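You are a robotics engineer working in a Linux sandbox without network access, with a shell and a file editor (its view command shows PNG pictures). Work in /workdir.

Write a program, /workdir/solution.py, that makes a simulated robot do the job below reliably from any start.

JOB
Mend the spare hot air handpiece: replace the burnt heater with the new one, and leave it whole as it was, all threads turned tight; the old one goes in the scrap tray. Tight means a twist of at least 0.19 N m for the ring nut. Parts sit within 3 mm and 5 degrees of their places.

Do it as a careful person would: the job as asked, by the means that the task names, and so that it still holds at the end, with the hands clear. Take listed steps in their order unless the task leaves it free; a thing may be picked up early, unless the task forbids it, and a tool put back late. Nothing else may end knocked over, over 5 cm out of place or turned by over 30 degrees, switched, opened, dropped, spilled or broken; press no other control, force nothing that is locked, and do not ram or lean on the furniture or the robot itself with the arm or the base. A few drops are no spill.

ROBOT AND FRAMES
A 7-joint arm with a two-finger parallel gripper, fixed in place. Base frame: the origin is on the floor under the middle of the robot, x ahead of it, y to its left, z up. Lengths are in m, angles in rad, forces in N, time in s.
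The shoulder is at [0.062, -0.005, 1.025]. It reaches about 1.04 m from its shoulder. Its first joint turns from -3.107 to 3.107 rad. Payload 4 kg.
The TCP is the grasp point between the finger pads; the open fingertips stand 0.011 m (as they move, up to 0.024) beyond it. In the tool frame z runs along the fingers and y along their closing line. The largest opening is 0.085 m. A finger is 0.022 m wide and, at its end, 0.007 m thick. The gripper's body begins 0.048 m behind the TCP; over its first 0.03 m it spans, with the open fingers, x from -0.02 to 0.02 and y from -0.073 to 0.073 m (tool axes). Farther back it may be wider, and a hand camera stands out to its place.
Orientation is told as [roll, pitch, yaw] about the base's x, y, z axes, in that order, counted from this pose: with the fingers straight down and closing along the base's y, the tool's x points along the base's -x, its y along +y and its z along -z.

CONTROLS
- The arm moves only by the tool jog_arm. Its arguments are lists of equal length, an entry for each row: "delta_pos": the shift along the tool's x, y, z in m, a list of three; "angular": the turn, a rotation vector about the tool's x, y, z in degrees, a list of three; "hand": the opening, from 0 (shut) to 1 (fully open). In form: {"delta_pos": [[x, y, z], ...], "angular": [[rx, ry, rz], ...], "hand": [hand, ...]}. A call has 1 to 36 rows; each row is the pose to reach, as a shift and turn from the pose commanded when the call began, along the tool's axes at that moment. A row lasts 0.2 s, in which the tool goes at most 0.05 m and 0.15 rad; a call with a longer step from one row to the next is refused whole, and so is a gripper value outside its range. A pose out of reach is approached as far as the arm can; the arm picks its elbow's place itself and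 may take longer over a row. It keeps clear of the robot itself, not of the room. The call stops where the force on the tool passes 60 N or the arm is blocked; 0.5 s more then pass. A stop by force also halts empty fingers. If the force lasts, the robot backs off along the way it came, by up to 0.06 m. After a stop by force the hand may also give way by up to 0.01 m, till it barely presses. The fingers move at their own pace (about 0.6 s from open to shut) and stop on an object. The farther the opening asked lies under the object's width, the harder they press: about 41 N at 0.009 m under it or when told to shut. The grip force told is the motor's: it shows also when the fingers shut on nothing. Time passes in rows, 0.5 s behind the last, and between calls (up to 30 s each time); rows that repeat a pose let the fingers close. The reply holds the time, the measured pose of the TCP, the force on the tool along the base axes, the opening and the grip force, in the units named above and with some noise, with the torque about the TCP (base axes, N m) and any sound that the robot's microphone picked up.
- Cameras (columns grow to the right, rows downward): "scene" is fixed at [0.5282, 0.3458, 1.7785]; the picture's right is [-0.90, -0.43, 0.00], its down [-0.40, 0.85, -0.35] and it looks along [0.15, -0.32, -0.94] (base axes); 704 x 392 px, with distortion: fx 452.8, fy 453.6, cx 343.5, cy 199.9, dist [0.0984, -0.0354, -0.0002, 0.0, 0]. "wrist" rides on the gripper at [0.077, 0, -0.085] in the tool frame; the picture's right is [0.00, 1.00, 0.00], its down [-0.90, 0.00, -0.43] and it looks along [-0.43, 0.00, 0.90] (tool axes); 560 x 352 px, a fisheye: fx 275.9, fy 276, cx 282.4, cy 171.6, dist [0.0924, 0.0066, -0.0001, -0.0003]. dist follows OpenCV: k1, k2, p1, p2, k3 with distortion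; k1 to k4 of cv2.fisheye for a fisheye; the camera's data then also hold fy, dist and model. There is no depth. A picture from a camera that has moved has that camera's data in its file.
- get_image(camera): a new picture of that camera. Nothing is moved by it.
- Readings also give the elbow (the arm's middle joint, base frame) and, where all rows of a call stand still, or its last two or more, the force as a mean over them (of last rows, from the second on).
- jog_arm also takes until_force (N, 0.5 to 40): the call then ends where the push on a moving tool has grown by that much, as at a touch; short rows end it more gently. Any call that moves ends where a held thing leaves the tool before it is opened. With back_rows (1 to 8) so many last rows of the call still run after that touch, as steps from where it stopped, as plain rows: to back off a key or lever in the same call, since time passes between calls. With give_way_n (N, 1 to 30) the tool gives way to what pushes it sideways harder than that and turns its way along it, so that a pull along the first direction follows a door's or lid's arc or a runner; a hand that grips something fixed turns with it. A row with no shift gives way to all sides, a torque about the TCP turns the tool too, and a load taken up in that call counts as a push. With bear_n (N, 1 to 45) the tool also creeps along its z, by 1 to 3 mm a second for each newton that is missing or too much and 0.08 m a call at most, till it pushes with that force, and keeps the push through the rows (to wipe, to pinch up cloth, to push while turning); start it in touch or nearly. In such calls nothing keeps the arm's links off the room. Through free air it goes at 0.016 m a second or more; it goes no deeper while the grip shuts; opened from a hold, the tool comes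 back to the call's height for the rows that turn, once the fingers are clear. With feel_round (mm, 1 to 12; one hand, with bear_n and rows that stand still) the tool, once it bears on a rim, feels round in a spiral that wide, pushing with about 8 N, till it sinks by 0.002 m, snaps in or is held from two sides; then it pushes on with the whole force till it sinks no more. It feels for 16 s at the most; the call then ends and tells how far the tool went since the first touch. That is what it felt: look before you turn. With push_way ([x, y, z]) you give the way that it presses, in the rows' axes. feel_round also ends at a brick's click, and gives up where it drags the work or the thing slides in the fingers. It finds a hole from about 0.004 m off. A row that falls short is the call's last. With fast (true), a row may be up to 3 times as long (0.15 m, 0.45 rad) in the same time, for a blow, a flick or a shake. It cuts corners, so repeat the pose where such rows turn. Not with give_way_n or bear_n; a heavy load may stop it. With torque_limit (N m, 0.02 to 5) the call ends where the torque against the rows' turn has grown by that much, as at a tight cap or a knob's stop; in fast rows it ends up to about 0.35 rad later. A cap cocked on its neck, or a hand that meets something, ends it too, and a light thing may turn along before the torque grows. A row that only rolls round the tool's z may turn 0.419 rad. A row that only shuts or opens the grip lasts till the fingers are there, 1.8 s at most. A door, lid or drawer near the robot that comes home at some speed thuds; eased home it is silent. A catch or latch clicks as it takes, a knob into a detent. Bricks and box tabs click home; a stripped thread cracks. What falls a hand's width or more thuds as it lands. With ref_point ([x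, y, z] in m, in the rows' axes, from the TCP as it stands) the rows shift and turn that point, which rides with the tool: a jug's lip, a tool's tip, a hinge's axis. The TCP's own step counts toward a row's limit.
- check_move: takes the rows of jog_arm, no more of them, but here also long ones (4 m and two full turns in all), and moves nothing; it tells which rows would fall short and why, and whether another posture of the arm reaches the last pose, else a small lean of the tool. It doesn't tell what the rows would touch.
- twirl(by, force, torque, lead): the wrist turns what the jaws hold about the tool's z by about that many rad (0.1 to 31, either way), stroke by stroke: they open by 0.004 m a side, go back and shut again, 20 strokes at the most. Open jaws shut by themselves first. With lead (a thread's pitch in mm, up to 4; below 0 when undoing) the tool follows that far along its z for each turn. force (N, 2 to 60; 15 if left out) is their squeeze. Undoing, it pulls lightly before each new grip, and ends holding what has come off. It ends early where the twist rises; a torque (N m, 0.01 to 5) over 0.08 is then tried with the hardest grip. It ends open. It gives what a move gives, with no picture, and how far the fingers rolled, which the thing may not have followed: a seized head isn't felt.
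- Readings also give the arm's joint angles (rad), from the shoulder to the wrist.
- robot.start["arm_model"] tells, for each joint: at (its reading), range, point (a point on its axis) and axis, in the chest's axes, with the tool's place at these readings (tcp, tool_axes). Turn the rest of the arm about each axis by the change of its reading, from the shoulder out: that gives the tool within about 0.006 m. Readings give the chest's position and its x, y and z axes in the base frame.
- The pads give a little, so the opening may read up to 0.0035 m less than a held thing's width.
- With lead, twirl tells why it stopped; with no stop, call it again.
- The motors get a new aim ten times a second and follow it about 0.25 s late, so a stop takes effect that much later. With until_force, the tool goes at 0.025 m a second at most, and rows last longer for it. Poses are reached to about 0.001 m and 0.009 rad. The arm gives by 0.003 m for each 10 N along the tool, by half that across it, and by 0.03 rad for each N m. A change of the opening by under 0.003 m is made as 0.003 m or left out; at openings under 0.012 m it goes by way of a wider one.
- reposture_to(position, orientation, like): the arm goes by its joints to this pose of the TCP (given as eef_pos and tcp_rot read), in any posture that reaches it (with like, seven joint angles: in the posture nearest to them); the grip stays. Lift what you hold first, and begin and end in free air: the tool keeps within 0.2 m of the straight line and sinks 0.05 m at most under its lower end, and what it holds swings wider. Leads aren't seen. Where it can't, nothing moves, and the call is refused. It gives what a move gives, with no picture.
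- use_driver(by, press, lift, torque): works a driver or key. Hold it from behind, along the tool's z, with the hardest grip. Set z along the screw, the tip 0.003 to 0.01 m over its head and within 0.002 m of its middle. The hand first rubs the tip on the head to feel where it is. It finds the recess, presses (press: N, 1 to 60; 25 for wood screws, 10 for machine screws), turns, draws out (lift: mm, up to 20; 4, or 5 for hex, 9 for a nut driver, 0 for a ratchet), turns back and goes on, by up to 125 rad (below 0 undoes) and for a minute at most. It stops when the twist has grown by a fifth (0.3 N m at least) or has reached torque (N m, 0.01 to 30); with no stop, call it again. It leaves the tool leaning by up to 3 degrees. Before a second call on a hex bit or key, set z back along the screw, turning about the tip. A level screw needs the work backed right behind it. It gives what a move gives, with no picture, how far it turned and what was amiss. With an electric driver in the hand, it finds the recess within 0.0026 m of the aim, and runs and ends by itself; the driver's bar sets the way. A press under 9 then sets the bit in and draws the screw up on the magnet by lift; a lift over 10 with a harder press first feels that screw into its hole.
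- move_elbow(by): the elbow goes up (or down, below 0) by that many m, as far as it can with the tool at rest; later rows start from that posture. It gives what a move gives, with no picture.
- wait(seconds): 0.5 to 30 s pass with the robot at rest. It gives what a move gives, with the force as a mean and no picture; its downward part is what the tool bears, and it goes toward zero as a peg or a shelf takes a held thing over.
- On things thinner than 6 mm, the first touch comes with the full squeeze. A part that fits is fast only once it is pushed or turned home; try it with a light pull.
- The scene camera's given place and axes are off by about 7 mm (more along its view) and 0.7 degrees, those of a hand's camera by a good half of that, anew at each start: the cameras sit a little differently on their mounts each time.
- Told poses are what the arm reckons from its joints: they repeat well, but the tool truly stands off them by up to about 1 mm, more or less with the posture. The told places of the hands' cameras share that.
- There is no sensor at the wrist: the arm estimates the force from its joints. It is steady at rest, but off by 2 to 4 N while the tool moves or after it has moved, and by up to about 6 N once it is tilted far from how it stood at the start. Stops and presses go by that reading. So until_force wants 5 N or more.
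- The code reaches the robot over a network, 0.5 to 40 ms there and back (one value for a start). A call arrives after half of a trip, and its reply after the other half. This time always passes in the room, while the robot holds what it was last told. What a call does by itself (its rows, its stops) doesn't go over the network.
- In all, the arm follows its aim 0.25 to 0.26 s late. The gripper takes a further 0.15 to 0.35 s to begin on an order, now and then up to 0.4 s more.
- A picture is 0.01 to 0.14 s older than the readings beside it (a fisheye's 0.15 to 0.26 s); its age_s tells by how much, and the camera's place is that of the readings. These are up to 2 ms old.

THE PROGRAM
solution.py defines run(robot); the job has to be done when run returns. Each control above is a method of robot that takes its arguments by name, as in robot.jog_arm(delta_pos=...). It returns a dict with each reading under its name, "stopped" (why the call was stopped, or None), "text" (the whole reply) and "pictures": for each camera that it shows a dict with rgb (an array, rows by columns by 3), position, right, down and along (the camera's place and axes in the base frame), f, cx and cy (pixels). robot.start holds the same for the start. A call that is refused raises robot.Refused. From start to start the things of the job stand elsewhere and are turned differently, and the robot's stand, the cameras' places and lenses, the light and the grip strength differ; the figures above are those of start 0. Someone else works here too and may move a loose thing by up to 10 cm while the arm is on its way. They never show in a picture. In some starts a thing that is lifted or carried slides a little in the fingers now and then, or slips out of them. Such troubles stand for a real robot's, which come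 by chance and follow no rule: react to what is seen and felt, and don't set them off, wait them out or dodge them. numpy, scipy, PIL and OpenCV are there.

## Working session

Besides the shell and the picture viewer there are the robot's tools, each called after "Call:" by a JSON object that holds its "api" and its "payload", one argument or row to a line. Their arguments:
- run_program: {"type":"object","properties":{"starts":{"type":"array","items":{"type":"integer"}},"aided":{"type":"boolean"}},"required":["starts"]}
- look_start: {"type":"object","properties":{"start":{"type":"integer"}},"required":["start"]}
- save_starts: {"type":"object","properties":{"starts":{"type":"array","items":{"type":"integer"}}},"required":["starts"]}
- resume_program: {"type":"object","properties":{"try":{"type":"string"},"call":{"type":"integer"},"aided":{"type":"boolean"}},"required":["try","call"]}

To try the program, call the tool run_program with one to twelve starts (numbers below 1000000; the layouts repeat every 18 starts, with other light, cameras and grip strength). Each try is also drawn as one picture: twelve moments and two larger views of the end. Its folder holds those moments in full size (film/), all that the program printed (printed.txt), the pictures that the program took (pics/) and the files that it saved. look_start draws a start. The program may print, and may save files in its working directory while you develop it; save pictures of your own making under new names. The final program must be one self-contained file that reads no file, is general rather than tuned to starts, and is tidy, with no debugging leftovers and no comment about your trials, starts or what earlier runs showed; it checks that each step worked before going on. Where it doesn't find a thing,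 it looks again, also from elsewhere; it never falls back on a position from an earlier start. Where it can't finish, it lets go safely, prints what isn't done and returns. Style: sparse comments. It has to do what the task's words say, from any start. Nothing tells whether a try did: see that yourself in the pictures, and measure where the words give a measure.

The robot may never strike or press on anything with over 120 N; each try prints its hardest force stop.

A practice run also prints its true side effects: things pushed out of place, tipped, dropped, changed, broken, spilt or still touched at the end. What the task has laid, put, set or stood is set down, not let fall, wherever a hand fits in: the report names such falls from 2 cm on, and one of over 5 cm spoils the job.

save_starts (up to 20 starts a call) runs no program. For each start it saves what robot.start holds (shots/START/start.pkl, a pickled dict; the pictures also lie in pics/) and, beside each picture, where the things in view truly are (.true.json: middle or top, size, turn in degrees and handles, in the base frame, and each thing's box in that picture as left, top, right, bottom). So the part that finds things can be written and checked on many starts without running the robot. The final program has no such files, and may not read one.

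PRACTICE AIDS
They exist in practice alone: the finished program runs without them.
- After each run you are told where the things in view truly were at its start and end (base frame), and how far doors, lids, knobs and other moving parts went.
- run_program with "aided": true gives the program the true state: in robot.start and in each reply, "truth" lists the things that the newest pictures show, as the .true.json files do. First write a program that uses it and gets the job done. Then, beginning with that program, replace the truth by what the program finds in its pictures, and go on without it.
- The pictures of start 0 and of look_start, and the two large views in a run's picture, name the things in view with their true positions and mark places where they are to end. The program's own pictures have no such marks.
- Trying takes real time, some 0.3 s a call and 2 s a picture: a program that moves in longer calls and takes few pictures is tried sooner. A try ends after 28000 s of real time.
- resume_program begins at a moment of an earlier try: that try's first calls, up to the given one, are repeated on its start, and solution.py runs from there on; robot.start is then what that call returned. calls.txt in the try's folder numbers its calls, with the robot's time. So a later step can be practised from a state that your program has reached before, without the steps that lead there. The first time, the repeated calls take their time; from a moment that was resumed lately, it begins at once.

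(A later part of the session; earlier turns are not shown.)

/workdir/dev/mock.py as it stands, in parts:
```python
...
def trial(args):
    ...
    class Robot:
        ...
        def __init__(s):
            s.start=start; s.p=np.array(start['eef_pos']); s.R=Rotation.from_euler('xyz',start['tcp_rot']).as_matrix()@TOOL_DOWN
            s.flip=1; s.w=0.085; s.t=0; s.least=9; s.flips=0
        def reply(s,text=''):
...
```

```bash
cd /workdir && sed -i 's/s.flip=1; s.w=0.085;/s.part=None; s.flip=1; s.w=0.085;/' dev/mock.py && python3 dev/mock.py 0 2>&1 | tail -40 | cut -c1-260
```

```text
0 0 ok t 334 cpu 2 least 0.01 flips 3 relay 0 r 0.83  grip (95, -10, np.float64(0.0)) 0.027 0.041  grip (95, -10, np.float64(0.0)) 0.027 0.041
1 1 ok t 336 cpu 2 least 0.05 flips 3 relay 0 r 0.70  grip (85, 0, np.float64(0.0)) 0.027 0.041  grip (85, 0, np.float64(0.0)) 0.027 0.041
2 2 FAIL the arm finds no way to where it has to go t 199 cpu 2 least 0.05 flips 2 relay 0 r 0.67  grip (95, -15, np.float64(0.0)) 0.027 0.041  grip (95, -15, np.float64(0.0)) 0.027 0.041
3 3 ok t 334 cpu 2 least 0.05 flips 3 relay 0 r 0.65  grip (85, 0, np.float64(0.0)) 0.027 0.041  grip (85, 0, np.float64(0.0)) 0.027 0.041
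4 4 ok t 351 cpu 2 least 0.05 flips 3 relay 0 r 0.52  grip (85, 0, np.float64(0.0)) 0.027 0.041  grip (85, 0, np.float64(0.0)) 0.027 0.041
5 5 FAIL the arm finds no way to where it has to go t 0 cpu 0 least 9.00 flips 0 relay 0 r 0.80 
<string>:626: UserWarning: Gimbal lock detected. Setting third angle to zero since it is not possible to uniquely determine all angles.
<string>:698: UserWarning: Gimbal lock detected. Setting third angle to zero since it is not possible to uniquely determine all angles.
<string>:699: UserWarning: Gimbal lock detected. Setting third angle to zero since it is not possible to uniquely determine all angles.
6 6 ok t 339 cpu 2 least 0.05 flips 3 relay 0 r 0.50  grip (90, 0, np.float64(0.0)) 0.027 0.035  grip (90, 0, np.float64(0.0)) 0.027 0.035
7 7 FAIL the arm finds no way to where it has to go t 0 cpu 0 least 9.00 flips 0 relay 0 r 0.69 
8 8 FAIL the arm finds no way to where it has to go t 0 cpu 0 least 9.00 flips 0 relay 0 r 0.61 
<string>:626: UserWarning: Gimbal lock detected. Setting third angle to zero since it is not possible to uniquely determine all angles.
<string>:698: UserWarning: Gimbal lock detected. Setting third angle to zero since it is not possible to uniquely determine all angles.
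<string>:699: UserWarning: Gimbal lock detected. Setting third angle to zero since it is not possible to uniquely determine all angles.
9 9 ok t 347 cpu 2 least 0.05 flips 3 relay 0 r 0.76  grip (90, 0, np.float64(0.0)) 0.027 0.041  grip (90, 0, np.float64(0.0)) 0.027 0.041
10 10 ok t 351 cpu 2 least 0.04 flips 3 relay 0 r 0.86  grip (80, 0, np.float64(0.0)) 0.027 0.047  grip (80, 0, np.float64(0.0)) 0.027 0.047
11 11 ok t 347 cpu 2 least 0.05 flips 3 relay 0 r 0.51  grip (85, 0, np.float64(0.0)) 0.027 0.041  grip (85, 0, np.float64(0.0)) 0.027 0.041
12 12 ok t 332 cpu 2 least 0.06 flips 3 relay 0 r 0.57  grip (85, 0, np.float64(0.0)) 0.027 0.041  grip (85, 0, np.float64(0.0)) 0.027 0.041
13 13 ok t 348 cpu 3 least -0.01 flips 3 relay 1 r 0.74  grip (110, -10, np.float64(0.0)) 0.027 0.041  grip (110, -10, np.float64(0.0)) 0.027 0.041  grip (85, 0, np.float64(0.0)) 0.027 0.035  grip (85, 0, n
14 14 ok t 367 cpu 3 least -0.03 flips 3 relay 1 r 0.70  grip (95, 15, np.float64(0.0)) 0.027 0.035  grip (95, 15, np.float64(0.0)) 0.027 0.035  grip (85, 0, np.float64(0.0)) 0.027 0.041  grip (85, 0, np.fl
15 15 ok t 325 cpu 2 least 0.06 flips 3 relay 0 r 0.74  grip (85, 0, np.float64(0.0)) 0.027 0.041  grip (85, 0, np.float64(0.0)) 0.027 0.041
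<string>:626: UserWarning: Gimbal lock detected. Setting third angle to zero since it is not possible to uniquely determine all angles.
<string>:698: UserWarning: Gimbal lock detected. Setting third angle to zero since it is not possible to uniquely determine all angles.
<string>:699: UserWarning: Gimbal lock detected. Setting third angle to zero since it is not possible to uniquely determine all angles.
16 16 ok t 366 cpu 2 least -0.03 flips 3 relay 1 r 0.81  grip (100, 0, np.float64(0.0)) 0.027 0.041  grip (100, 0, np.float64(0.0)) 0.027 0.041  grip (90, 0, np.float64(0.0)) 0.027 0.035  grip (90, 0, np.fl
17 17 ok t 321 cpu 2 least 0.06 flips 3 relay 0 r 0.66  grip (85, 0, np.float64(0.0)) 0.027 0.041  grip (85, 0, np.float64(0.0)) 0.027 0.041
```

```bash
cd /workdir && ls && wc -l src/*.py dev/*.py && cat build.sh && cat src/a_geom.py
```

```text
__pycache__
build.sh
dev
pics
runs
shots
solution.py
src
start0
tmp
   154 src/a_geom.py
   178 src/b2_fit.py
   158 src/b_view.py
    88 src/c_map.py
   129 src/d_arm.py
   618 src/e_job.py
   159 dev/base.py
    20 dev/card.py
    17 dev/col.py
    43 dev/dbg.py
    19 dev/e1.py
    18 dev/e2.py
    22 dev/e3.py
    14 dev/k1.py
     7 dev/k2.py
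    20 dev/lib.py
    67 dev/mock.py
    10 dev/mont.py
  1169 dev/sol_020.py
     6 dev/t1.py
    13 dev/t2.py
    10 dev/t3.py
    20 dev/t4.py
     7 dev/t5.py
    14 dev/t6.py
    11 dev/t_fit.py
    36 dev/t_fit2.py
    28 dev/t_heat.py
    20 dev/t_map.py
    15 dev/t_scene.py
    39 dev/views.py
    31 dev/x1.py
    32 dev/x2.py
    29 dev/x3.py
  3221 total
#!/bin/bash
# usage: build.sh jobfile...
cd /workdir
cat src/a_geom.py src/b_view.py src/b2_fit.py src/c_map.py src/d_arm.py dev/dbg.py "$@" > solution.py
python3 -m pyflakes solution.py 2>/dev/null || python3 -m py_compile solution.py
"""Replace the heater of the hot air handpiece.

The ring nut is undone from the side. The barrel is lifted off with the parts that ride on it, then the sleeve
with its air guide; both stand on the bench while the heaters are swapped, and go back in the reverse order.
"""
import re
from collections import namedtuple
from functools import lru_cache
from itertools import product

import cv2
import numpy as np
from scipy import ndimage, special
from scipy.optimize import least_squares
from scipy.spatial.transform import Rotation

rad = np.radians
UP = np.array([0.0, 0.0, 1.0])
BENCH = 0.74
FULL_OPEN = 0.085

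# seat: height of the foot in the handpiece; grip: where it is taken, from the foot; tilt: the hand's lean from the
# part's axis; reach: how far beyond the TCP the axis lies; squeeze: the opening asked; rims: the heights at which
# the foot can catch on its way home, each with its play.
Part = namedtuple('Part', 'name seat length radius width grip tilt reach squeeze rims')
BARREL = Part('barrel', 0.845, 0.125, 0.022, 0.025, 0.074, rad(80), 0.004, 0.0,
              ((0.930, 0.0011), (0.921, 0.0005), (0.858, 0.0007)))
SLEEVE = Part('sleeve', 0.858, 0.072, 0.011, 0.021, 0.047, rad(68), 0.006, 0.0175, ((0.914, 0.0008), (0.868, 0.0006)))
HEATER = Part('heater', 0.846, 0.068, 0.011, 0.016, 0.039, rad(85), 0.015, 0.0, ((0.855, 0.0007),))
NUT_Z, NUT_WIDTH, PITCH, SOCKET_Z = 0.849, 0.042, 0.002, 0.855

SHOULDER = np.array([0.06, 0.0, 1.025])
UPPER_ARM, FOREARM, HAND = 0.4208, 0.3144, 0.3095
TOOL_DOWN = np.diag([-1.0, 1.0, -1.0])
LENS = np.array([0.077, 0.0, -0.085])
LENS_TILT = rad(25.5)


class Failure(Exception):
    pass


class Slipped(Failure):
    pass


def unit(v):
    return np.asarray(v, float) / np.linalg.norm(v)


def turn(vector):
    return Rotation.from_rotvec(vector).as_matrix()


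def rotvec(matrix):
    return Rotation.from_matrix(matrix).as_rotvec()


def heading(angle):
    return np.array([np.cos(angle), np.sin(angle), 0.0])


def bearing(v):
    return np.arctan2(v[1], v[0])


def wrap(angle):
    return (angle + np.pi) % (2 * np.pi) - np.pi


def level(point, z):
    return np.array([point[0], point[1], z])


def apart(a, b):
    return float(np.hypot(a[0] - b[0], a[1] - b[1]))


def side(azimuth, tilt):
    """Tool axes for a hand that comes from `azimuth`, leaning by `tilt` from the vertical, camera on top."""
    h = heading(azimuth)
    z, x = -h * np.sin(tilt) - UP * np.cos(tilt), UP * np.sin(tilt) - h * np.cos(tilt)
    return np.column_stack([x, np.cross(z, x), z])


def lying(axis, tilt, roll):
    """Tool axes for a hand that comes from above onto a rod along `axis`, with the camera on that side."""
    over = turn(axis * roll) @ unit(UP - axis * axis[2])
    z, x = -axis * np.cos(tilt) - over * np.sin(tilt), axis * np.sin(tilt) - over * np.cos(tilt)
    return np.column_stack([x, np.cross(z, x), z])


def cylinder(foot, axis, radius, start, end, rings=2):
    """Points on the outside of a round thing."""
    u = unit(np.cross(axis, [0.3, 1, 0.2]))
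    return np.array([foot + s * axis + radius * turn(axis * a) @ u
                     for s in np.linspace(start, end, rings) for a in rad(np.arange(0, 360, 45))])


def looking_at(target, azimuth, tilt, distance, over=0.0):
    """Tool pose that has `target` in the hand camera's picture, by the angle `over` above its middle."""
    R = side(azimuth, tilt)
    return target - R @ (LENS + distance * np.array([np.sin(over - LENS_TILT), 0, np.cos(over - LENS_TILT)])), R


def finger_tip(opening):
    """How far the fingertips stand beyond the TCP."""
    return 0.024 - 0.013 * (opening / FULL_OPEN) ** 2.5


def between(a, b, step=0.04, swing=0.14):
    (p0, R0), (p1, R1) = a, b
    w = rotvec(R1 @ R0.T)
    n = int(max(1, np.ceil(np.linalg.norm(p1 - p0) / step), np.ceil(np.linalg.norm(w) / swing)))
    return [(p0 + (p1 - p0) * k / n, turn(w * k / n) @ R0) for k in range(1, n + 1)]


def joints(p, R, flip):
    """Joint angles with the elbow up and the sixth joint of sign `flip`; None if out of reach."""
    w = p - HAND * R[:, 2] - SHOULDER
    c = (w @ w - UPPER_ARM ** 2 - FOREARM ** 2) / (2 * UPPER_ARM * FOREARM)
    if abs(c) > 1:
        return None
    q1, q4 = bearing(w), np.arccos(c)
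    q2 = np.arctan2(np.hypot(w[0], w[1]), w[2]) - np.arctan2(FOREARM * np.sin(q4), UPPER_ARM + FOREARM * c)
    c1, s1, c2, s2 = np.cos(q1), np.sin(q1), np.cos(q2 + q4), np.sin(q2 + q4)
    M = np.array([[c1 * c2, s1 * c2, -s2], [-s1, c1, 0], [c1 * s2, s1 * s2, c2]]) @ R * [-1, -1, 1]
    return np.array([q1, q2, 0, q4, -np.arctan2(flip * M[1, 2], flip * M[0, 2]),
                     flip * np.arccos(np.clip(M[2, 2], -1, 1)), -np.arctan2(flip * M[2, 1], -flip * M[2, 0])])


def pose_of(q):
    upper = turn(q[0] * UP) @ turn([0, q[1], 0])
    fore = upper @ turn(-q[2] * UP) @ turn([0, q[3], 0])
    R = fore @ turn(-q[4] * UP) @ turn([0, q[5], 0]) @ turn(-q[6] * UP) * [-1, -1, 1]
    return SHOULDER + UPPER_ARM * upper[:, 2] + FOREARM * fore[:, 2] + HAND * R[:, 2], R


def by_joints(a, b):
    poses = [pose_of(q) for q in np.linspace(a, b, 2 + int(np.linalg.norm(b - a) / 0.11))]
    return [pose for leg in zip(poses, poses[1:]) for pose in between(*leg, step=0.047)]


def leeway(poses, flip):
    """The least angle left to a joint limit or a singular posture along these poses."""
    least, before = 1.0, None
    for p, R in poses:
        q = joints(p, R, flip)
        if q is None or (before is not None and np.abs(q - before).max() > 2):
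            return -1.0
        least = min(least, 2.15 - q[1], q[3] - 0.3, 2.51 - q[3], 2.95 - abs(q[4]), 2.0 - abs(q[5]),
                    abs(q[5]) - 0.25, 2.9 - abs(q[6]))
        before = q
    return least
```

```bash
cd /workdir && cat src/c_map.py src/d_arm.py
```

```text
# ---------------------------------------------------------------- room to move

@lru_cache
def tool_points(opening):
    """Points on the outside of the fingers, and of the rest of the hand and wrist, in the tool's axes."""
    y, tip = opening / 2, finger_tip(opening)
    fingers = [(x, s * (y + t), z) for s in (-1, 1) for x in (-0.011, 0, 0.011)
               for z, thick in ((tip, 0.007), (tip - 0.012, 0.008), (tip - 0.025, 0.012), (tip - 0.04, 0.02))
               for t in (0, thick)]
    wide = min(0.073, y + 0.04)
    body = [(x, s, z) for x in (-0.02, 0.02) for s in np.linspace(-wide, wide, 7) for z in (-0.05, -0.065, -0.08)]
    body += [(0.047 * np.cos(a), 0.047 * np.sin(a), z)
             for a in rad(np.arange(0, 360, 36)) for z in np.arange(-0.10, -0.37, -0.026)]
    body += [(x, s, z) for x in (0.055, 0.078, 0.1) for s in (-0.022, 0, 0.022) for z in (-0.075, -0.115)]
    body += [(0.085, s, z) for s in (-0.047, 0, 0.047) for z in (-0.145, -0.19)]
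    return np.array(fingers), np.array(body)


class Bench:
    """Heights over the bench, made from where the pictures show its bare top."""

    def __init__(self, middle):
        self.grid = Grid(middle, 0.62, 0.004)
        self.bare = np.zeros((self.grid.n,) * 2, bool)
        self.posts = {}
        self.height = np.full(self.bare.shape, 0.985)
        self.refresh()

    def add(self, view):
        self.bare |= self.grid.plan(view, 'bench', BENCH) > 0.7

    def update(self):
        cell = self.grid.cell
        labels, _ = ndimage.label(ndimage.binary_opening(self.bare, iterations=2))
        top = labels == 1 + np.argmax(np.bincount(labels.ravel())[1:])
        hull = cv2.convexHull(self.grid.xy[top].astype(np.float32))
        hull = cv2.approxPolyDP(hull, 0.006, True)[:, 0].astype(float)
        self.from_edge = np.full(top.shape, 1.0)
        floor = np.zeros_like(top)
        for a, b in zip(hull, np.roll(hull, 1, axis=0)):
            inward = unit([b[1] - a[1], a[0] - b[0]])
            inward *= np.sign((hull.mean(axis=0) - a) @ inward)
            depth = (self.grid.xy - a) @ inward
            self.from_edge = np.minimum(self.from_edge, depth)
            if a @ inward > -0.3:
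                floor |= depth < 0.015
        self.taken = ndimage.binary_opening(~self.bare & ~floor)
        # Small things are low; anything large may rise as steeply as the leaflet.
        labels, _ = ndimage.label(ndimage.binary_opening(self.taken, iterations=3))
        thick = ndimage.distance_transform_edt(labels > 0) * cell
        large = np.isin(labels, np.unique(labels[thick > 0.085]))
        self.height = BENCH + np.where(large, np.minimum(0.03 + 1.9 * thick, 0.27), 0.035 * self.taken)
        self.refresh()

    def post(self, name, at=None, radius=0.0, top=0.0):
        """Note, or with no place forget, an upright thing."""
        self.posts.pop(name, None)
        if at is not None:
            self.posts[name] = (np.array(at[:2]), radius, top)
        self.refresh()

    def refresh(self):
        height = self.height.copy()
        for at, radius, top in self.posts.values():
            near = np.linalg.norm(self.grid.xy - at, axis=-1) < radius
            height[near] = np.maximum(height[near], top)
        self.fine = height
        self.coarse = ndimage.grey_dilation(height, footprint=np.hypot(*np.mgrid[-3:4, -3:4]) <= 3)

    def room(self):
        """Each cell's distance from the nearest thing."""
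        return ndimage.distance_transform_edt(self.fine < BENCH + 0.001) * self.grid.cell

    def clearance(self, poses, opening, fingers=True, load=None):
        """The least height of the hand, and of the points `load` that it carries, over what is under it."""
        tips, body = tool_points(opening)
        if load is not None:
            body = np.vstack([body, load])
        least = 1.0
        for p, R in poses:
            P = body @ R.T + p
            least = min(least, (P[:, 2] - self.coarse[self.grid.index(P)]).min() - 0.006)
            if fingers:
                P = tips @ R.T + p
                least = min(least, (P[:, 2] - self.fine[self.grid.index(P)]).min())
        return least


# ---------------------------------------------------------------- the arm

class Arm:
    """Moves to poses in the base frame. `p` and `R` are the commanded pose, `pos` and `rot` the measured one."""

    def __init__(self, robot):
        self.robot, self.reply = robot, robot.start
        self.opening = FULL_OPEN
        self.hold = None
        self.heater_fast = True
        self.mount = np.zeros(6)
        self.dice = np.random.default_rng(0)
        self.sync()

    pos = property(lambda self: np.array(self.reply['eef_pos'], float))
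    rot = property(lambda self: Rotation.from_euler('xyz', self.reply['tcp_rot']).as_matrix() @ TOOL_DOWN)
    width = property(lambda self: self.reply['grip_width'])
    flip = property(lambda self: 1 if self.reply['joint angles'][5] > 0 else -1)
    pose = property(lambda self: (self.p, self.R))
    foot = property(lambda self: self.pos + self.rot @ self.hold.foot)

    def sync(self):
        self.p, self.R = self.pos, self.rot

    def note(self, reply):
        """Take in a reply. The heater snaps as its socket takes it, and pops as it comes loose."""
        self.reply = reply
        for sound in re.findall('snap|pop', ' '.join(re.findall('heard.*', reply['text']))):
            self.heater_fast = sound == 'snap'
        LOG(self)  # dbg
        if reply['stopped']:
            self.sync()
        return reply['stopped']

    def check_hold(self):
        if self.hold and (self.reply['grip_force'] < 3 or self.width < self.hold.width - 0.0022):
            part, self.hold = self.hold.part, None
            raise Slipped(f'the {part.name} slipped out of the fingers')

    def rows(self, poses, openings=None, **options):
        """Run the poses as rows; gives why they were stopped, or None."""
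        openings = openings or [self.opening] * len(poses)
        for k in range(0, len(poses), 36):
            part = poses[k:k + 36]
            self.opening = openings[k:k + 36][-1]
            stopped = self.note(self.robot.jog_arm(
                delta_pos=[(self.R.T @ (p - self.p)).tolist() for p, _ in part],
                angular=[np.degrees(rotvec(self.R.T @ R)).tolist() for _, R in part],
                hand=[min(opening / FULL_OPEN, 1.0) for opening in openings[k:k + 36]], **options))
            if not stopped:
                self.p, self.R = part[-1]
                if np.linalg.norm(self.pos - self.p) > 0.025 or np.linalg.norm(rotvec(self.rot @ self.R.T)) > 0.07:
                    self.sync()
                    stopped = 'the arm fell short'
            self.check_hold()
            if stopped:
                return stopped
        return None

    def follow(self, poses, openings=None):
        stopped = self.rows(poses, openings)
        if stopped:
            raise Failure(f'a move was cut short: {stopped}')

    def move(self, p, R=None, step=0.04):
        self.follow(between(self.pose, (p, self.R if R is None else R), step))

    def shift(self, by, step=0.04):
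        self.move(self.p + by, step=step)

    def touch(self, p, force=5, step=0.005):
        """Go towards `p` until something is met; tells whether it was."""
        return bool(self.rows(between(self.pose, (p, self.R), step), until_force=force))

    def flip_wrist(self, q):
        """Go by the joints to the angles `q`, on the other side of the stretched wrist; tells whether it could."""
        p, R = pose_of(q)
        angles = Rotation.from_matrix(R @ TOOL_DOWN).as_euler('xyz')
        try:
            self.note(self.robot.reposture_to(position=p.tolist(), orientation=angles.tolist(), like=q.tolist()))
        except self.robot.Refused as refusal:
            say('flip refused', self.reply['joint angles'], q, str(refusal)[:300])  # dbg
            return False
        self.sync()
        self.check_hold()
        return self.flip * q[5] > 0 and np.linalg.norm(self.pos - p) < 0.01

    def settle(self, p, R, point=np.zeros(3), within=0.0003):
        """Bring `point`, given in the tool's axes, to `p`. The joints go in steps of about a millimetre at the
        tool, so slight turns about the vertical are tried until one of them lands near enough."""
        errors, M = [], R
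        for k in range(8):
            aim = p - sum(errors) / (len(errors) + 1)
            self.move(aim - M @ point, M, 0.02)
            reached = self.pos + self.rot @ point
            if apart(reached, p) < within * (1 + k / 8) and abs(reached[2] - p[2]) < 0.001:
                break
            errors.append(reached - aim)
            M = turn(self.dice.uniform(-0.005, 0.005) * UP) @ R

    def lower(self, z, force=5):
        """Lower the held part's foot to the height `z`. If it comes to rest before, gives where."""
        while self.touch(self.p + (z - self.foot[2]) * UP, force):
            foot = self.foot
            self.shift(-0.002 * UP)
            if foot[2] - self.foot[2] < 0.001:
                self.shift(0.002 * UP)
                return foot
            if self.foot[2] < z + 0.001:
                break
        return None

    def fingers(self, *openings):
        if openings != (self.opening,):
            self.follow([self.pose] * len(openings), list(openings))

    def look(self, camera='wrist'):
        self.note(self.robot.wait(seconds=0.5))
        reply = self.robot.get_image(camera=camera)
        picture = reply['pictures'][camera]
        SAVE(self, reply, picture)  # dbg
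        if camera == 'scene':
            return View(picture)
        view = View(picture, (self.pos, self.rot), self.width).remount(self.mount)
        if self.hold:
            view.cover(self.hold.points() @ self.rot.T + self.pos)
        return view
```

```bash
cd /workdir && cat src/e_job.py
```

```text
# ---------------------------------------------------------------- the job

class Hold:
    """A part in the fingers: its foot, and the way up along it, in the tool's axes."""

    def __init__(self, part, foot, axis, width=0.0, doubt=0.0005):
        self.part, self.foot, self.axis, self.width, self.doubt = part, foot, axis, width, doubt

    @classmethod
    def planned(cls, part):
        axis = np.array([np.sin(part.tilt), 0, -np.cos(part.tilt)])
        return cls(part, part.reach * UP - part.grip * axis, axis)

    tilt = property(lambda self: np.arctan2(self.axis[0], -self.axis[2]))

    def upright(self, foot, azimuth):
        """The tool's pose when the part stands on `foot`."""
        R = side(azimuth, self.tilt)
        return foot - R @ self.foot, R

    def points(self):
        part = self.part
        return cylinder(self.foot, self.axis, part.radius, -0.01 if part is BARREL else 0, part.length, 5)


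def stand_off(pose, by=0.07):
    p, R = pose
    return p - by * unit(level(R[:, 2], 0)), R


def raised(pose, by):
    return pose[0] + by * UP, pose[1]


class Job:
    def __init__(self, robot):
        self.arm = Arm(robot)
        self.parked = {}

    # ------------------------------------------------------------ getting about

    def clearance(self, poses):
        hold = self.arm.hold
        return self.bench.clearance(poses, self.arm.opening, load=hold and hold.points())

    def route(self, start, goal, flip):
        """The lowest way up, across and down that is clear and within reach."""
        (p0, R0), (p1, R1) = start, goal
        for z in np.arange(min(p0[2], p1[2]), 1.2, 0.02):
            a, b = (level(p0, max(z, p0[2])), R0), (level(p1, max(z, p1[2])), R1)
            if self.clearance([a] + between(a, b, 0.015)) > 0.01:
                path = [pose for leg in ((start, a), (a, b), (b, goal)) for pose in between(*leg)]
                if leeway(path, flip) > -0.05:
                    return path
        return None

    def travel(self, p, R, flip):
        """Go to a pose; `flip` is the sign of the sixth joint there."""
        arm = self.arm
        for radius, z in ((0.52, 1.13), (0.46, 1.16), (0.58, 1.13), (0.52, 1.2), (0.64, 1.13)):
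            path = self.route(arm.pose, (p, R), flip) if arm.flip == flip else None
            if path:
                return arm.follow(path)
            leave, arrive = [(level(SHOULDER + radius * heading(bearing(at - SHOULDER)), z), M) for at, M in (arm.pose, (p, R))]
            out, back = self.route(arm.pose, leave, arm.flip), self.route(arrive, (p, R), flip)
            if not out or not back:
                continue
            first, last = joints(*leave, arm.flip), joints(*arrive, flip)
            near, far = (first, first) if arm.flip == flip else [
                np.array([(first[0] + last[0]) / 2, 0.1, 0, 1.72, -np.pi / 2, 0.45 * sign, (first[6] + last[6]) / 2])
                for sign in (arm.flip, flip)]
            before, after = by_joints(first, near), by_joints(far, last)
            if self.clearance(before + after) > 0.03:
                arm.follow(out + before)
                if arm.flip == flip or arm.flip_wrist(far):
                    return arm.follow(between(arm.pose, after[0]) + after[1:] + back)
        raise Failure('the arm finds no way to where it has to go')

    # ------------------------------------------------------------ looking round

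    def view_from(self, target, azimuth, tilt, distance, flip):
        self.travel(*looking_at(target, azimuth, tilt, distance), flip)
        return self.arm.look()

    def search(self, name, find, near):
        """Look from above at the bench about `near`, from one side after the other, till `find` sees the thing."""
        for target in (near, (near + self.middle) / 2, 0.75 * near + 0.25 * level(SHOULDER, near[2])):
            for turned, tilt, distance in ((180, 15, 0.36), (125, 5, 0.38), (235, 5, 0.38)):
                pose = looking_at(target, bearing(target - SHOULDER) + rad(turned), rad(tilt), distance, rad(8))
                if leeway([pose], 1) > 0.05 and self.clearance([pose]) > 0.03:
                    self.travel(*pose, 1)
                    found = find(self.arm.look())
                    say('search', name, found)  # dbg
                    if found:
                        return found
        raise Failure(f'the {name} is not to be seen')

    def survey(self):
        arm = self.arm
        scene = View(arm.reply['pictures']['scene'])
        found = find_plate([scene], Grid([0.5, 0], 0.75, 0.005))
        if found is None:
            raise Failure('the handpiece is not to be seen')
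        middle = found[0]
        az = bearing(middle - SHOULDER)
        out, left = heading(az), heading(az + np.pi / 2)
        self.bench = Bench(middle)
        views = [self.view_from(middle + 0.07 * left + 0.02 * out, az + np.pi, rad(25), 0.43, 1),
                 self.view_from(middle - 0.03 * left - 0.09 * out, az + rad(130), rad(5), 0.42, 1)]
        closer = find_plate(views, Grid(middle, 0.15, 0.002))
        if closer is None:
            raise Failure('the handpiece is not to be seen')
        self.map(scene, found[0], views, closer[0])
        views += [self.view_from(level(closer[0], z), az + rad(turned), rad(tilt), distance, -1)
                  for z, turned, tilt, distance in ((0.84, 125, 65, 0.26), (0.86, 105, 70, 0.19), (0.86, 150, 70, 0.19))]
        self.middle, self.angle, arm.mount, agreement = fit_handpiece(views, closer[0], closer[1] + rad([0, 90]), 0.1)
        say('handpiece', self.middle, arm.mount, agreement, truth('nut', 'new heater', 'tray'))  # dbg
        if agreement < 0.55:
            raise Failure('the handpiece does not look as expected')
        self.views = [view.remount(arm.mount) for view in views]
        self.map(scene, found[0], views, self.middle)
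        self.work = bearing(self.middle - SHOULDER) + rad(125)
        self.heater = next(filter(None, (self.heater_in(view, self.middle, 0.45) for view in views[:2] + [scene])), None)
        self.tray = find_tray(views[:2] + [scene], Grid(self.middle, 0.45, 0.004))
        say('heater', self.heater, 'tray', self.tray)  # dbg

    def map(self, scene, plate, views, middle):
        scene.p = scene.told[0] + middle - plate
        self.bench = Bench(middle)
        for view in views + [scene]:
            view.cover(cylinder(middle, UP, 0.03 if view is scene else 0.022, 0.02, 0.23))
            self.bench.add(view)
        self.bench.update()
        self.bench.post('clamp', middle, 0.062, 0.78)
        self.bench.post('handpiece', middle, 0.024, 0.975)

    def heater_in(self, view, near, within):
        grid, bench = Grid(near, within, 0.002 if within > 0.15 else 0.001), self.bench
        return find_heater(view, grid, ((bench.height < BENCH + 0.04) & (bench.from_edge > 0))[bench.grid.index(grid.xy)])

    def stump(self, top):
        """Note how high the handpiece now stands."""
        self.bench.post('handpiece', self.middle, 0.024, top)

    # ------------------------------------------------------------ the ring nut

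    def at_nut(self, azimuth, z):
        R = side(azimuth, rad(65))
        return level(self.middle, z) - 0.004 * R[:, 2], R

    def nut_arc(self):
        """The azimuths between which the hand can go round the nut."""
        def fits(azimuth):
            pose = self.at_nut(azimuth, NUT_Z)
            return leeway([pose, stand_off(pose)], -1) > 0.06 and self.bench.clearance([pose], 0.06, False) > 0

        self.stump(BENCH)
        low = high = self.work
        for _ in range(20):
            if high - low < rad(89) and fits(high + rad(5)):
                high += rad(5)
            if high - low < rad(89) and fits(low - rad(5)):
                low -= rad(5)
        self.stump(0.975)
        if high - low < rad(29):
            raise Failure('the hand has no room to turn the ring nut')
        return low, high

    def round_nut(self, end, z):
        """Rows that take the hand round the nut from where it is, to the azimuth `end` and the height `z`."""
        arm = self.arm
        way, start = wrap(bearing(-arm.R[:, 2]) - end), (arm.p + 0.004 * arm.R[:, 2])[2]
        n = int(abs(way) / 0.145) + 1
        return [self.at_nut(end + way * (1 - k / n), start + (z - start) * k / n) for k in range(1, n + 1)]

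    def reach_nut(self, azimuth, z, squeeze):
        arm, pose = self.arm, self.at_nut(azimuth, z)
        arm.fingers(0.066)
        self.travel(*stand_off(pose), -1)
        arm.move(*pose, step=0.02)
        arm.fingers(squeeze)
        self.check_nut()

    def regrip_nut(self, azimuth, z, squeeze):
        arm = self.arm
        rows = [arm.pose] + self.round_nut(azimuth, z)
        arm.follow(rows + rows[-1:] * 2, [0.056] * (len(rows) + 1) + [squeeze])
        self.check_nut()

    def check_nut(self):
        if abs(self.arm.width - NUT_WIDTH) > 0.004:
            raise Failure('the fingers did not close on the ring nut')

    def leave_nut(self):
        self.arm.fingers(0.066)
        self.arm.move(*stand_off(self.arm.pose), step=0.02)

    def undo_nut(self):
        arm = self.arm
        low, high = self.arc = self.nut_arc()
        say('arc', np.degrees(low - self.work) + 125, np.degrees(high - self.work) + 125)  # dbg
        self.reach_nut(low, NUT_Z, 0.0)
        self.undone, grips = 0.0, []
        while self.undone < 12 * np.pi:
            self.undone += high - low
            self.nut_top = NUT_Z + min(PITCH * self.undone / (2 * np.pi), 0.007)
            grips.append((arm.pos, arm.rot))
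            arm.follow(self.round_nut(high, self.nut_top))
            grips.append((arm.pos, arm.rot))
            if len(grips) in (2, 6, 14):
                self.centre_on(grips[-8:])
            if self.undone > 5.6 * np.pi:
                before = arm.pos[2]
                arm.shift(0.005 * UP)
                risen = arm.pos[2] - before
                arm.shift(-0.005 * UP)
                say('undone', self.undone / 2 / np.pi, 'risen', risen, arm.reply['grip_force'])  # dbg
                if risen > 0.003:
                    self.centre_on(grips[-16:])
                    arm.mount = fit_handpiece(self.views, self.middle, [self.angle], 0.00003)[2]
                    say('mount', arm.mount)  # dbg
                    return self.leave_nut()
            self.regrip_nut(low, self.nut_top, 0.0)
        raise Failure('the ring nut does not come off')

    def centre_on(self, grips):
        """Closed fingers draw the hand's middle plane onto the axis, so the axis is where these planes meet."""
        across = np.array([R[:2, 1] for _, R in grips])
        offsets = [R[:, 1] @ (p - level(self.middle, p[2])) for p, R in grips]
        shift = np.linalg.solve(across.T @ across + 0.05 * np.eye(2), across.T @ offsets)
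        self.middle = self.middle + level(shift, 0)
        say('centre', self.middle, shift * 1000)  # dbg

    def do_up_nut(self):
        arm = self.arm
        low, high = self.arc
        self.reach_nut(high, self.nut_top, 0.0)
        # With a moderate grip the pads slip long before the thread can strip.
        squeeze = 0.0 if arm.reply['grip_force'] < 30 else NUT_WIDTH - 0.004
        done = 0.0
        while done < self.undone + 3 * np.pi:
            z = max(self.nut_top - PITCH * (done + high - low) / (2 * np.pi), NUT_Z) - (0.002 if done < np.pi else 0.0005)
            stopped = arm.rows(self.round_nut(low, z), torque_limit=0.55)
            azimuth = high - wrap(high - bearing(-arm.R[:, 2]))
            done += high - azimuth
            say('done', done / 2 / np.pi, stopped and 'stopped', arm.reply['moment'][2], np.degrees(rotvec(arm.rot @ arm.R.T)[2]), arm.reply['grip_force'], arm.pos[2])  # dbg
            if done > self.undone - np.pi and self.nut_holds(azimuth, z):
                return self.leave_nut()
            self.regrip_nut(high, z, squeeze)
        raise Failure('the ring nut does not come tight')

    def nut_holds(self, azimuth, z):
        """Whether the nut withstands the twist of a few more degrees, told by the moment and by the hand's lag."""
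        arm = self.arm
        felt = []
        for k in (1, 2, 3, 4):
            arm.follow([self.at_nut(azimuth - rad(1.5 * k), z)] * 2)
            felt.append((arm.reply['moment'][2], np.degrees(rotvec(arm.rot @ arm.R.T)[2])))
        moment, lag = np.mean(felt[1:], axis=0)
        say('holds', np.array(felt).T.round(2).tolist())  # dbg
        return moment > 0.38 and lag > 0.75

    # ------------------------------------------------------------ upright parts

    def close_on(self, part, foot, axis, doubt=0.0005):
        """Shut the fingers on a part; they draw it into their middle plane. Tells whether they have it."""
        arm = self.arm
        arm.fingers(min(part.width + 0.005, arm.opening), part.squeeze, part.squeeze)
        if abs(arm.width - part.width + 0.0006) > 0.002:
            arm.fingers(part.width + 0.012)
            return False
        flat = np.array([1, 0, 1])
        arm.hold = Hold(part, arm.rot.T @ (foot - arm.pos) * flat, unit(arm.rot.T @ axis * flat), arm.width, doubt)
        return True

    def take(self, part, foot, azimuth, doubt=0.0005):
        """Take hold of a standing part from the side."""
        arm, pose = self.arm, Hold.planned(part).upright(foot, azimuth)
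        arm.fingers(0.06)
        self.travel(*stand_off(pose), -1)
        arm.settle(*pose)
        if not self.close_on(part, foot, UP, doubt):
            arm.move(*stand_off(pose), step=0.02)
            raise Slipped(f'the fingers did not close on the {part.name}')
        arm.look()  # dbg

    def draw_off(self, part, stump):
        """Take a part from the handpiece and lift it clear of what stays, which reaches the height `stump`."""
        arm = self.arm
        self.take(part, level(self.middle, part.seat), self.work)
        arm.move(*arm.hold.upright(level(self.middle, part.seat + 0.012), self.work), step=0.003)
        arm.move(*arm.hold.upright(level(self.middle, stump + 0.024), self.work), step=0.008)
        self.stump(stump)
        arm.look()  # dbg

    def stance(self, part, spot):
        """An azimuth from which the hand can get at the part standing on `spot`, or None."""
        for turned in (125, 115, 135, 105, 145, 95, 155, 85, 165, 75):
            azimuth = bearing(spot - SHOULDER) + rad(turned)
            pose = Hold.planned(part).upright(spot, azimuth)
            poses = [pose, stand_off(pose, 0.035), stand_off(pose)]
            if leeway(poses, -1) > 0.12 and self.bench.clearance(poses, 0.06) > 0.002:
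                return azimuth
        return None

    def free_places(self, need):
        """Places with `need` of room round them, out of the way of the work; the best first."""
        bench, way = self.bench, heading(self.work)
        room = bench.room()
        places = []
        for xy in self.middle[:2] + np.mgrid[-0.3:0.301:0.02, -0.3:0.301:0.02].reshape(2, -1).T:
            spot, cell = level(xy, BENCH), bench.grid.index(xy)
< truncated lines 315-324 >
....arm
        width, arm.hold = arm.hold.part.width, None
        arm.fingers(width + 0.006, 0.06)
        arm.move(*stand_off(arm.pose), step=0.02)

    def park(self):
        """Stand the held part on the bench."""
        arm, part = self.arm, self.arm.hold.part
        for spot in self.free_places(0.04):
            azimuth = self.stance(part, spot)
            if azimuth is not None and self.route(arm.pose, arm.hold.upright(spot + 0.025 * UP, azimuth), -1):
                break
        else:
            raise Failure(f'there is no free place for the {part.name}')
        say('park', spot, np.degrees(azimuth - bearing(spot - SHOULDER)))  # dbg
        self.travel(*arm.hold.upright(spot + 0.025 * UP, azimuth), -1)
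        arm.look()  # dbg
        foot = arm.lower(BENCH - 0.01)
        say('stands', foot, arm.foot, arm.reply['force'])  # dbg
        foot = level(arm.foot, BENCH)
        self.let_go()
        self.parked[part] = (foot, azimuth)
        self.bench.post(part.name, foot, part.radius + 0.002, BENCH + part.length)
        seen, score = find_standing(arm.look(), part, foot, 0.03)
        say('parked', (seen - foot) * 1000, score, truth(part.name))  # dbg

    def fetch(self, part):
        """Take a parked part up again, wherever it stands by now."""
        arm = self.arm
        (foot, azimuth), doubt = self.parked[part], 0.0005
        arm.fingers(0.06)
        for rise in (0.13, 0, 0, 0):
            self.travel(*raised(stand_off(Hold.planned(part).upright(foot, azimuth), 0.07 + rise / 2), rise), -1)
            seen, score = find_standing(arm.look(), part, foot, 0.14)
            say('fetch', part.name, rise, (seen - foot) * 1000, score, truth(part.name))  # dbg
            if score < 0.55:
                seen = self.search(part.name, lambda view: next(
                    ((at,) for at, shown in [find_standing(view, part, foot, 0.2)] if shown > 0.5), None), foot)[0]
            elif apart(seen, foot) < (0.015 if rise else 0.0045):
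                if not rise:
                    break
                continue
            self.bench.post(part.name)
            foot, azimuth, doubt = seen, self.stance(part, seen), 0.0015
            self.bench.post(part.name, foot, part.radius + 0.002, BENCH + part.length)
            if azimuth is None:
                raise Failure(f'the hand cannot get at the {part.name}')
        self.take(part, foot, azimuth, doubt)
        del self.parked[part]
        self.bench.post(part.name)
        arm.shift(0.02 * UP, 0.008)

    def put_in(self):
        """Lower the held part into its place. Where it lands on a rim, it is lifted a little and tried where the
        opening is then likeliest to be. Tells whether it got home."""
        arm, hold, part = self.arm, self.arm.hold, self.arm.hold.part
        axes = np.array([heading(self.work), heading(self.work + np.pi / 2)])
        spots = np.stack(np.mgrid[-60:61, -30:31], axis=-1) * 1e-4
        belief = sum(share / np.prod(spread) * np.exp(-0.5 * np.sum((spots / spread) ** 2, axis=-1))
                     for share, spread in ((0.9, (hold.doubt + 0.0001, 0.0004)), (0.1, (0.0025, 0.001))))
        rims, z, R = list(part.rims), part.rims[0][0] + 0.014, side(self.work, hold.tilt)
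        self.travel(*hold.upright(level(self.middle, z + 0.014), self.work), -1)
        arm.look()  # dbg

        def likeliest():
            chance = ndimage.gaussian_filter(belief, 3.5)
            return self.middle + spots.reshape(-1, 2)[chance.argmax()] @ axes

        for _ in range(30):
            arm.settle(level(likeliest(), z), R, hold.foot)
            foot = arm.lower(part.seat - 0.006)
            say('hop', (axes @ (likeliest() - self.middle) * 1000).round(2), foot is not None and np.r_[axes @ (foot - self.middle), foot[2]] * 1000, arm.heater_fast)  # dbg
            if foot is None:
                break
            miss = np.linalg.norm(spots - axes @ (foot - self.middle), axis=-1)
            while rims and foot[2] < rims[0][0] - 0.0045:
                belief *= 0.002 + special.expit((rims.pop(0)[1] + 0.0007 - miss) / 0.0002)
            if not rims and foot[2] < part.seat + 0.006:
                arm.settle(level(likeliest(), foot[2] + 0.0007), R, hold.foot)
                return True
            play = rims[0][1] if rims else 0.0005
            belief = ndimage.gaussian_filter(belief * (1 - 0.8 * special.expit((play - miss) / 0.00015)), 1)
            z = foot[2] + 0.0025
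            arm.shift(0.003 * UP)
        arm.move(*hold.upright(level(arm.foot, part.rims[0][0] + 0.028), self.work), step=0.006)
        return False

    def put_back(self, part):
        """Tells whether the parked part went home with the heater still fast; else it is parked again."""
        self.fetch(part)
        if self.put_in():
            self.let_go()
            self.stump(part.seat + part.length + 0.003)
            self.arm.look()  # dbg
            say('back', truth(part.name, 'guide', 'new heater'))  # dbg
            if self.arm.heater_fast:
                return True
            self.draw_off(part, part.rims[0][0])
        self.park()
        return False

    def close_up(self):
        for _ in range(4):
            if not self.arm.heater_fast:
                self.take(HEATER, level(self.middle, HEATER.seat), self.work)
                self.press_heater()
            if self.put_back(SLEEVE):
                if self.put_back(BARREL):
                    return
                self.draw_off(SLEEVE, SLEEVE.rims[0][0])
                self.park()
        raise Failure('the sleeve and the barrel do not go back on')

    # ------------------------------------------------------------ heaters

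    def lying_pose(self, middle, directions):
        """A pose that lays the held heater down with its middle there, as nearly level as may be."""
        hold = self.arm.hold
        for slope, roll in sorted(((s, r) for s in (0, 6, 12, 18) for r in (0, -8, 8)), key=lambda o: np.hypot(*o)):
            for angle in directions:
                axis = sloping(angle, RESTING + rad(slope))
                R = lying(axis, hold.tilt, rad(roll))
                pose = middle + 0.009 * UP - R @ (hold.foot + hold.axis * HEATER.length / 2), R
                poses = [raised(pose, by) for by in (0, 0.04, 0.08)]
                if leeway(poses, 1) > 0.06 and self.bench.clearance(poses, 0.03, False) > 0:
                    return pose
        return None

    def lay(self, pose):
        arm = self.arm
        arm.move(*raised(pose, 0.016), step=0.015)
        arm.lower(arm.foot[2] - 0.026)
        say('laid', arm.pos - pose[0])  # dbg
        arm.hold = None
        arm.fingers(arm.width + 0.005, 0.03)
        arm.move(*raised(pose, 0.08), step=0.015)

    def scrap_old_heater(self):
        arm = self.arm
        self.draw_off(HEATER, HEATER.rims[0][0])

        def tray_in(view, near):
            return find_tray([view], Grid(near, 0.22, 0.003))

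        near = self.middle
        for _ in range(4):
            near, angle = self.tray or self.search('scrap tray', lambda view: tray_in(view, near), near)
            inward = bearing(SHOULDER - near)
            pose = self.lying_pose(near + 0.004 * UP, sorted(
                inward + rad(np.arange(-180, 180, 15)), key=lambda a: abs(wrap(a - inward)) + 2 * abs(np.sin(a - angle))))
            if pose is None:
                raise Failure('the hand cannot reach into the scrap tray')
            self.travel(*raised(pose, 0.08), 1)
            self.tray = tray_in(arm.look(), near)
            say('tray', self.tray, truth('tray'))  # dbg
            if self.tray and apart(self.tray[0], near) < 0.012:
                self.lay(pose)
                self.bench.post('tray', near, 0.075, BENCH + 0.032)
                arm.look()  # dbg
                say('laid', truth('heater', 'tray'))  # dbg
                return
        raise Failure('the scrap tray does not stay in its place')

    def heater_grip(self, heater, views=(), spoilt=()):
        """The best pose and opening for taking the lying heater, and where along it."""
        tip, grid = heater.middle - heater.axis * HEATER.length / 2, Grid(heater.middle, 0.08, 0.001)
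        bare = np.max([grid.plan(view, 'bench', BENCH) for view in views] or [np.ones((grid.n, grid.n))], axis=0)
        options = []
        for opening, tilt, roll, along in product((0.027, 0.0205), range(65, 121, 5), range(-20, 21, 5),
                                                  (0.027, 0.035, 0.041, 0.047, 0.053, 0.059, 0.065)):
            R = lying(heater.axis, rad(tilt), rad(roll))
            p = tip + along * heater.axis - 0.012 * R[:, 2]
            fingers = tool_points(opening)[0]
            p = p + R[:, 2] * max(0, BENCH + 0.001 - p[2] - (fingers @ R[2]).min()) / R[2, 2]
            beside = fingers[abs(fingers[:, 1]) > 0.0115] @ R.T + p
            in_way = 1 - bare[grid.index(beside[beside[:, 2] < BENCH + 0.03])]
            options.append((abs(tilt - 85) + 2 * abs(roll) + 600 * abs(along - 0.041) + 15 * (opening < 0.025)
                            + 60 * (tilt > 95 or along < 0.034) + 60 * np.sum(in_way ** 2) + 200 * (along in spoilt),
                            (p, R), opening, along, (tilt, roll, np.sum(in_way ** 2))))
        for _, (p, R), opening, along, o in sorted(options, key=lambda option: option[0]):
            poses = [(p - back * R[:, 2], R) for back in (0, 0.03, 0.06)]
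            if leeway(poses, 1) > 0 and self.bench.clearance(poses, opening, False) > 0:
                say('grip', o, opening, along)  # dbg
                return (p, R), opening, along
        raise Failure('the hand cannot get at the new heater')

    def study_heater(self):
        """Find the new heater and look at it closely from two places. Gives these views."""
        arm, near = self.arm, self.heater.middle if self.heater else self.middle
        for _ in range(4):
            heater = self.heater or self.search('new heater', lambda view: self.heater_in(view, near, 0.3), near)
            near, ((p, R), _, _) = heater.middle, self.heater_grip(heater)
            away = np.sign((p - self.middle) @ R[:, 1])
            arm.fingers(0.06)
            views = []
            for offsets in (((-0.02, 0), (0, 0)), [(x, y * away) for y in (0.05, -0.05, 0.03, -0.03) for x in (-0.02, 0)]):
                poses = [(p + R @ [x, y, -back], R) for x, y in offsets for back in (0.07, 0.06, 0.09, 0.12)]
                pose = next((pose for pose in poses if leeway([pose], 1) > 0 and self.clearance([pose]) > 0.005), None)
                if pose:
                    self.travel(*pose, 1)
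                    views.append(arm.look())
            self.heater = next(filter(None, (self.heater_in(view, near, 0.14) for view in views[::-1])), None)
            say('study', self.heater, truth('new heater'))  # dbg
            if self.heater and apart(self.heater.middle, near) < 0.02 and self.heater.axis @ heater.axis > 0.9:
                flat, free = [fit_heater(views, *self.heater[:2], lies, (9, 6, 4, 2)) for lies in (True, False)]
                say('fits', flat, free)  # dbg
                leans = len(views) > 1 and (free.middle[2] > flat.middle[2] + 0.003 or abs(free.axis[2] - flat.axis[2]) > 0.09)
                self.heater = free if leans and free.agreement > flat.agreement else flat
                if self.heater.agreement > 0.55:
                    return views
        raise Failure('the new heater cannot be made out')

    def pick_heater(self):
        arm, spoilt = self.arm, []
        for _ in range(5):
            views = self.study_heater()
            (p, R), opening, along = self.heater_grip(self.heater, views, spoilt)
            middle, axis, _ = self.heater
            self.travel(p - 0.05 * R[:, 2], R, 1)
            arm.fingers(opening)
            arm.settle(p - 0.032 * R[:, 2], R)
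            arm.touch(arm.p + 0.032 * R[:, 2], 7)
            say('at heater', (arm.pos - p) * 1000, arm.reply['force'])  # dbg
            if arm.pos[2] < p[2] + 0.003 and self.close_on(HEATER, middle - axis * HEATER.length / 2, axis, 0.0008):
                arm.look()  # dbg
                arm.shift(-0.06 * R[:, 2], 0.012)
                arm.look()  # dbg
                say('picked', arm.hold.foot, np.degrees(arm.hold.tilt))  # dbg
                return
            spoilt.append(along)
            arm.move(p - 0.06 * R[:, 2], R, 0.012)
        raise Failure('the fingers did not close on the new heater')

    def lay_aside(self):
        """Lay the held heater on a free place, turned so that it is easy to take."""
        arm = self.arm
        self.heater = None
        for spot in sorted(self.free_places(0.06)[:60], key=lambda spot: abs(apart(spot, SHOULDER) - 0.5)):
            pose = self.lying_pose(spot, bearing(spot - SHOULDER) + rad(np.array([125, 90, 160, -125, -90])))
            if pose:
                self.travel(*raised(pose, 0.06), 1)
                self.heater = Lying(spot + 0.009 * UP, pose[1] @ arm.hold.axis, 1.0)
                return self.lay(pose)
        raise Failure('there is no free place for the heater')

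    def press_heater(self):
        arm = self.arm
        for force in (24, 32):
            if not arm.heater_fast:
                arm.touch(arm.p - 0.03 * UP, force, 0.002)
                say('pressed', (arm.foot - level(self.middle, HEATER.seat)) * 1000, arm.heater_fast)  # dbg
        self.let_go()
        self.stump(HEATER.seat + HEATER.length)
        if not arm.heater_fast:
            raise Failure('the new heater does not snap into its socket')

    def fit_new_heater(self):
        arm = self.arm
        for _ in range(6):
            try:
                self.pick_heater()
                hold = arm.hold
                from_foot, depth = -hold.foot @ hold.axis, finger_tip(arm.width) - (hold.foot - hold.axis * (hold.foot @ hold.axis))[2]
                say('hold', from_foot, depth)  # dbg
                if hold.tilt < rad(97) and 0.032 < from_foot < 0.06 and depth > 0.004 and self.put_in():
                    self.heater = None
                    return self.press_heater()
                self.lay_aside()
            except Slipped as slip:
                say('SLIPPED', slip)  # dbg
                self.heater = None
        raise Failure('the new heater does not go into its socket')

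    def do(self):
        self.survey()
        self.undo_nut()
        for part in (BARREL, SLEEVE):
            self.draw_off(part, part.rims[0][0])
            self.park()
        self.scrap_old_heater()
        self.fit_new_heater()
        self.close_up()
        self.do_up_nut()
        self.view_from(level(self.middle, 0.84), self.work, rad(65), 0.26, -1)
        say('end', truth(''))  # dbg


def run(robot):
    job = Job(robot)
    try:
        job.do()
    except Failure as failure:
        print('Not done:', failure)
        say('FAIL', failure)  # dbg
        job.arm.look(); job.arm.look('scene')  # dbg
```

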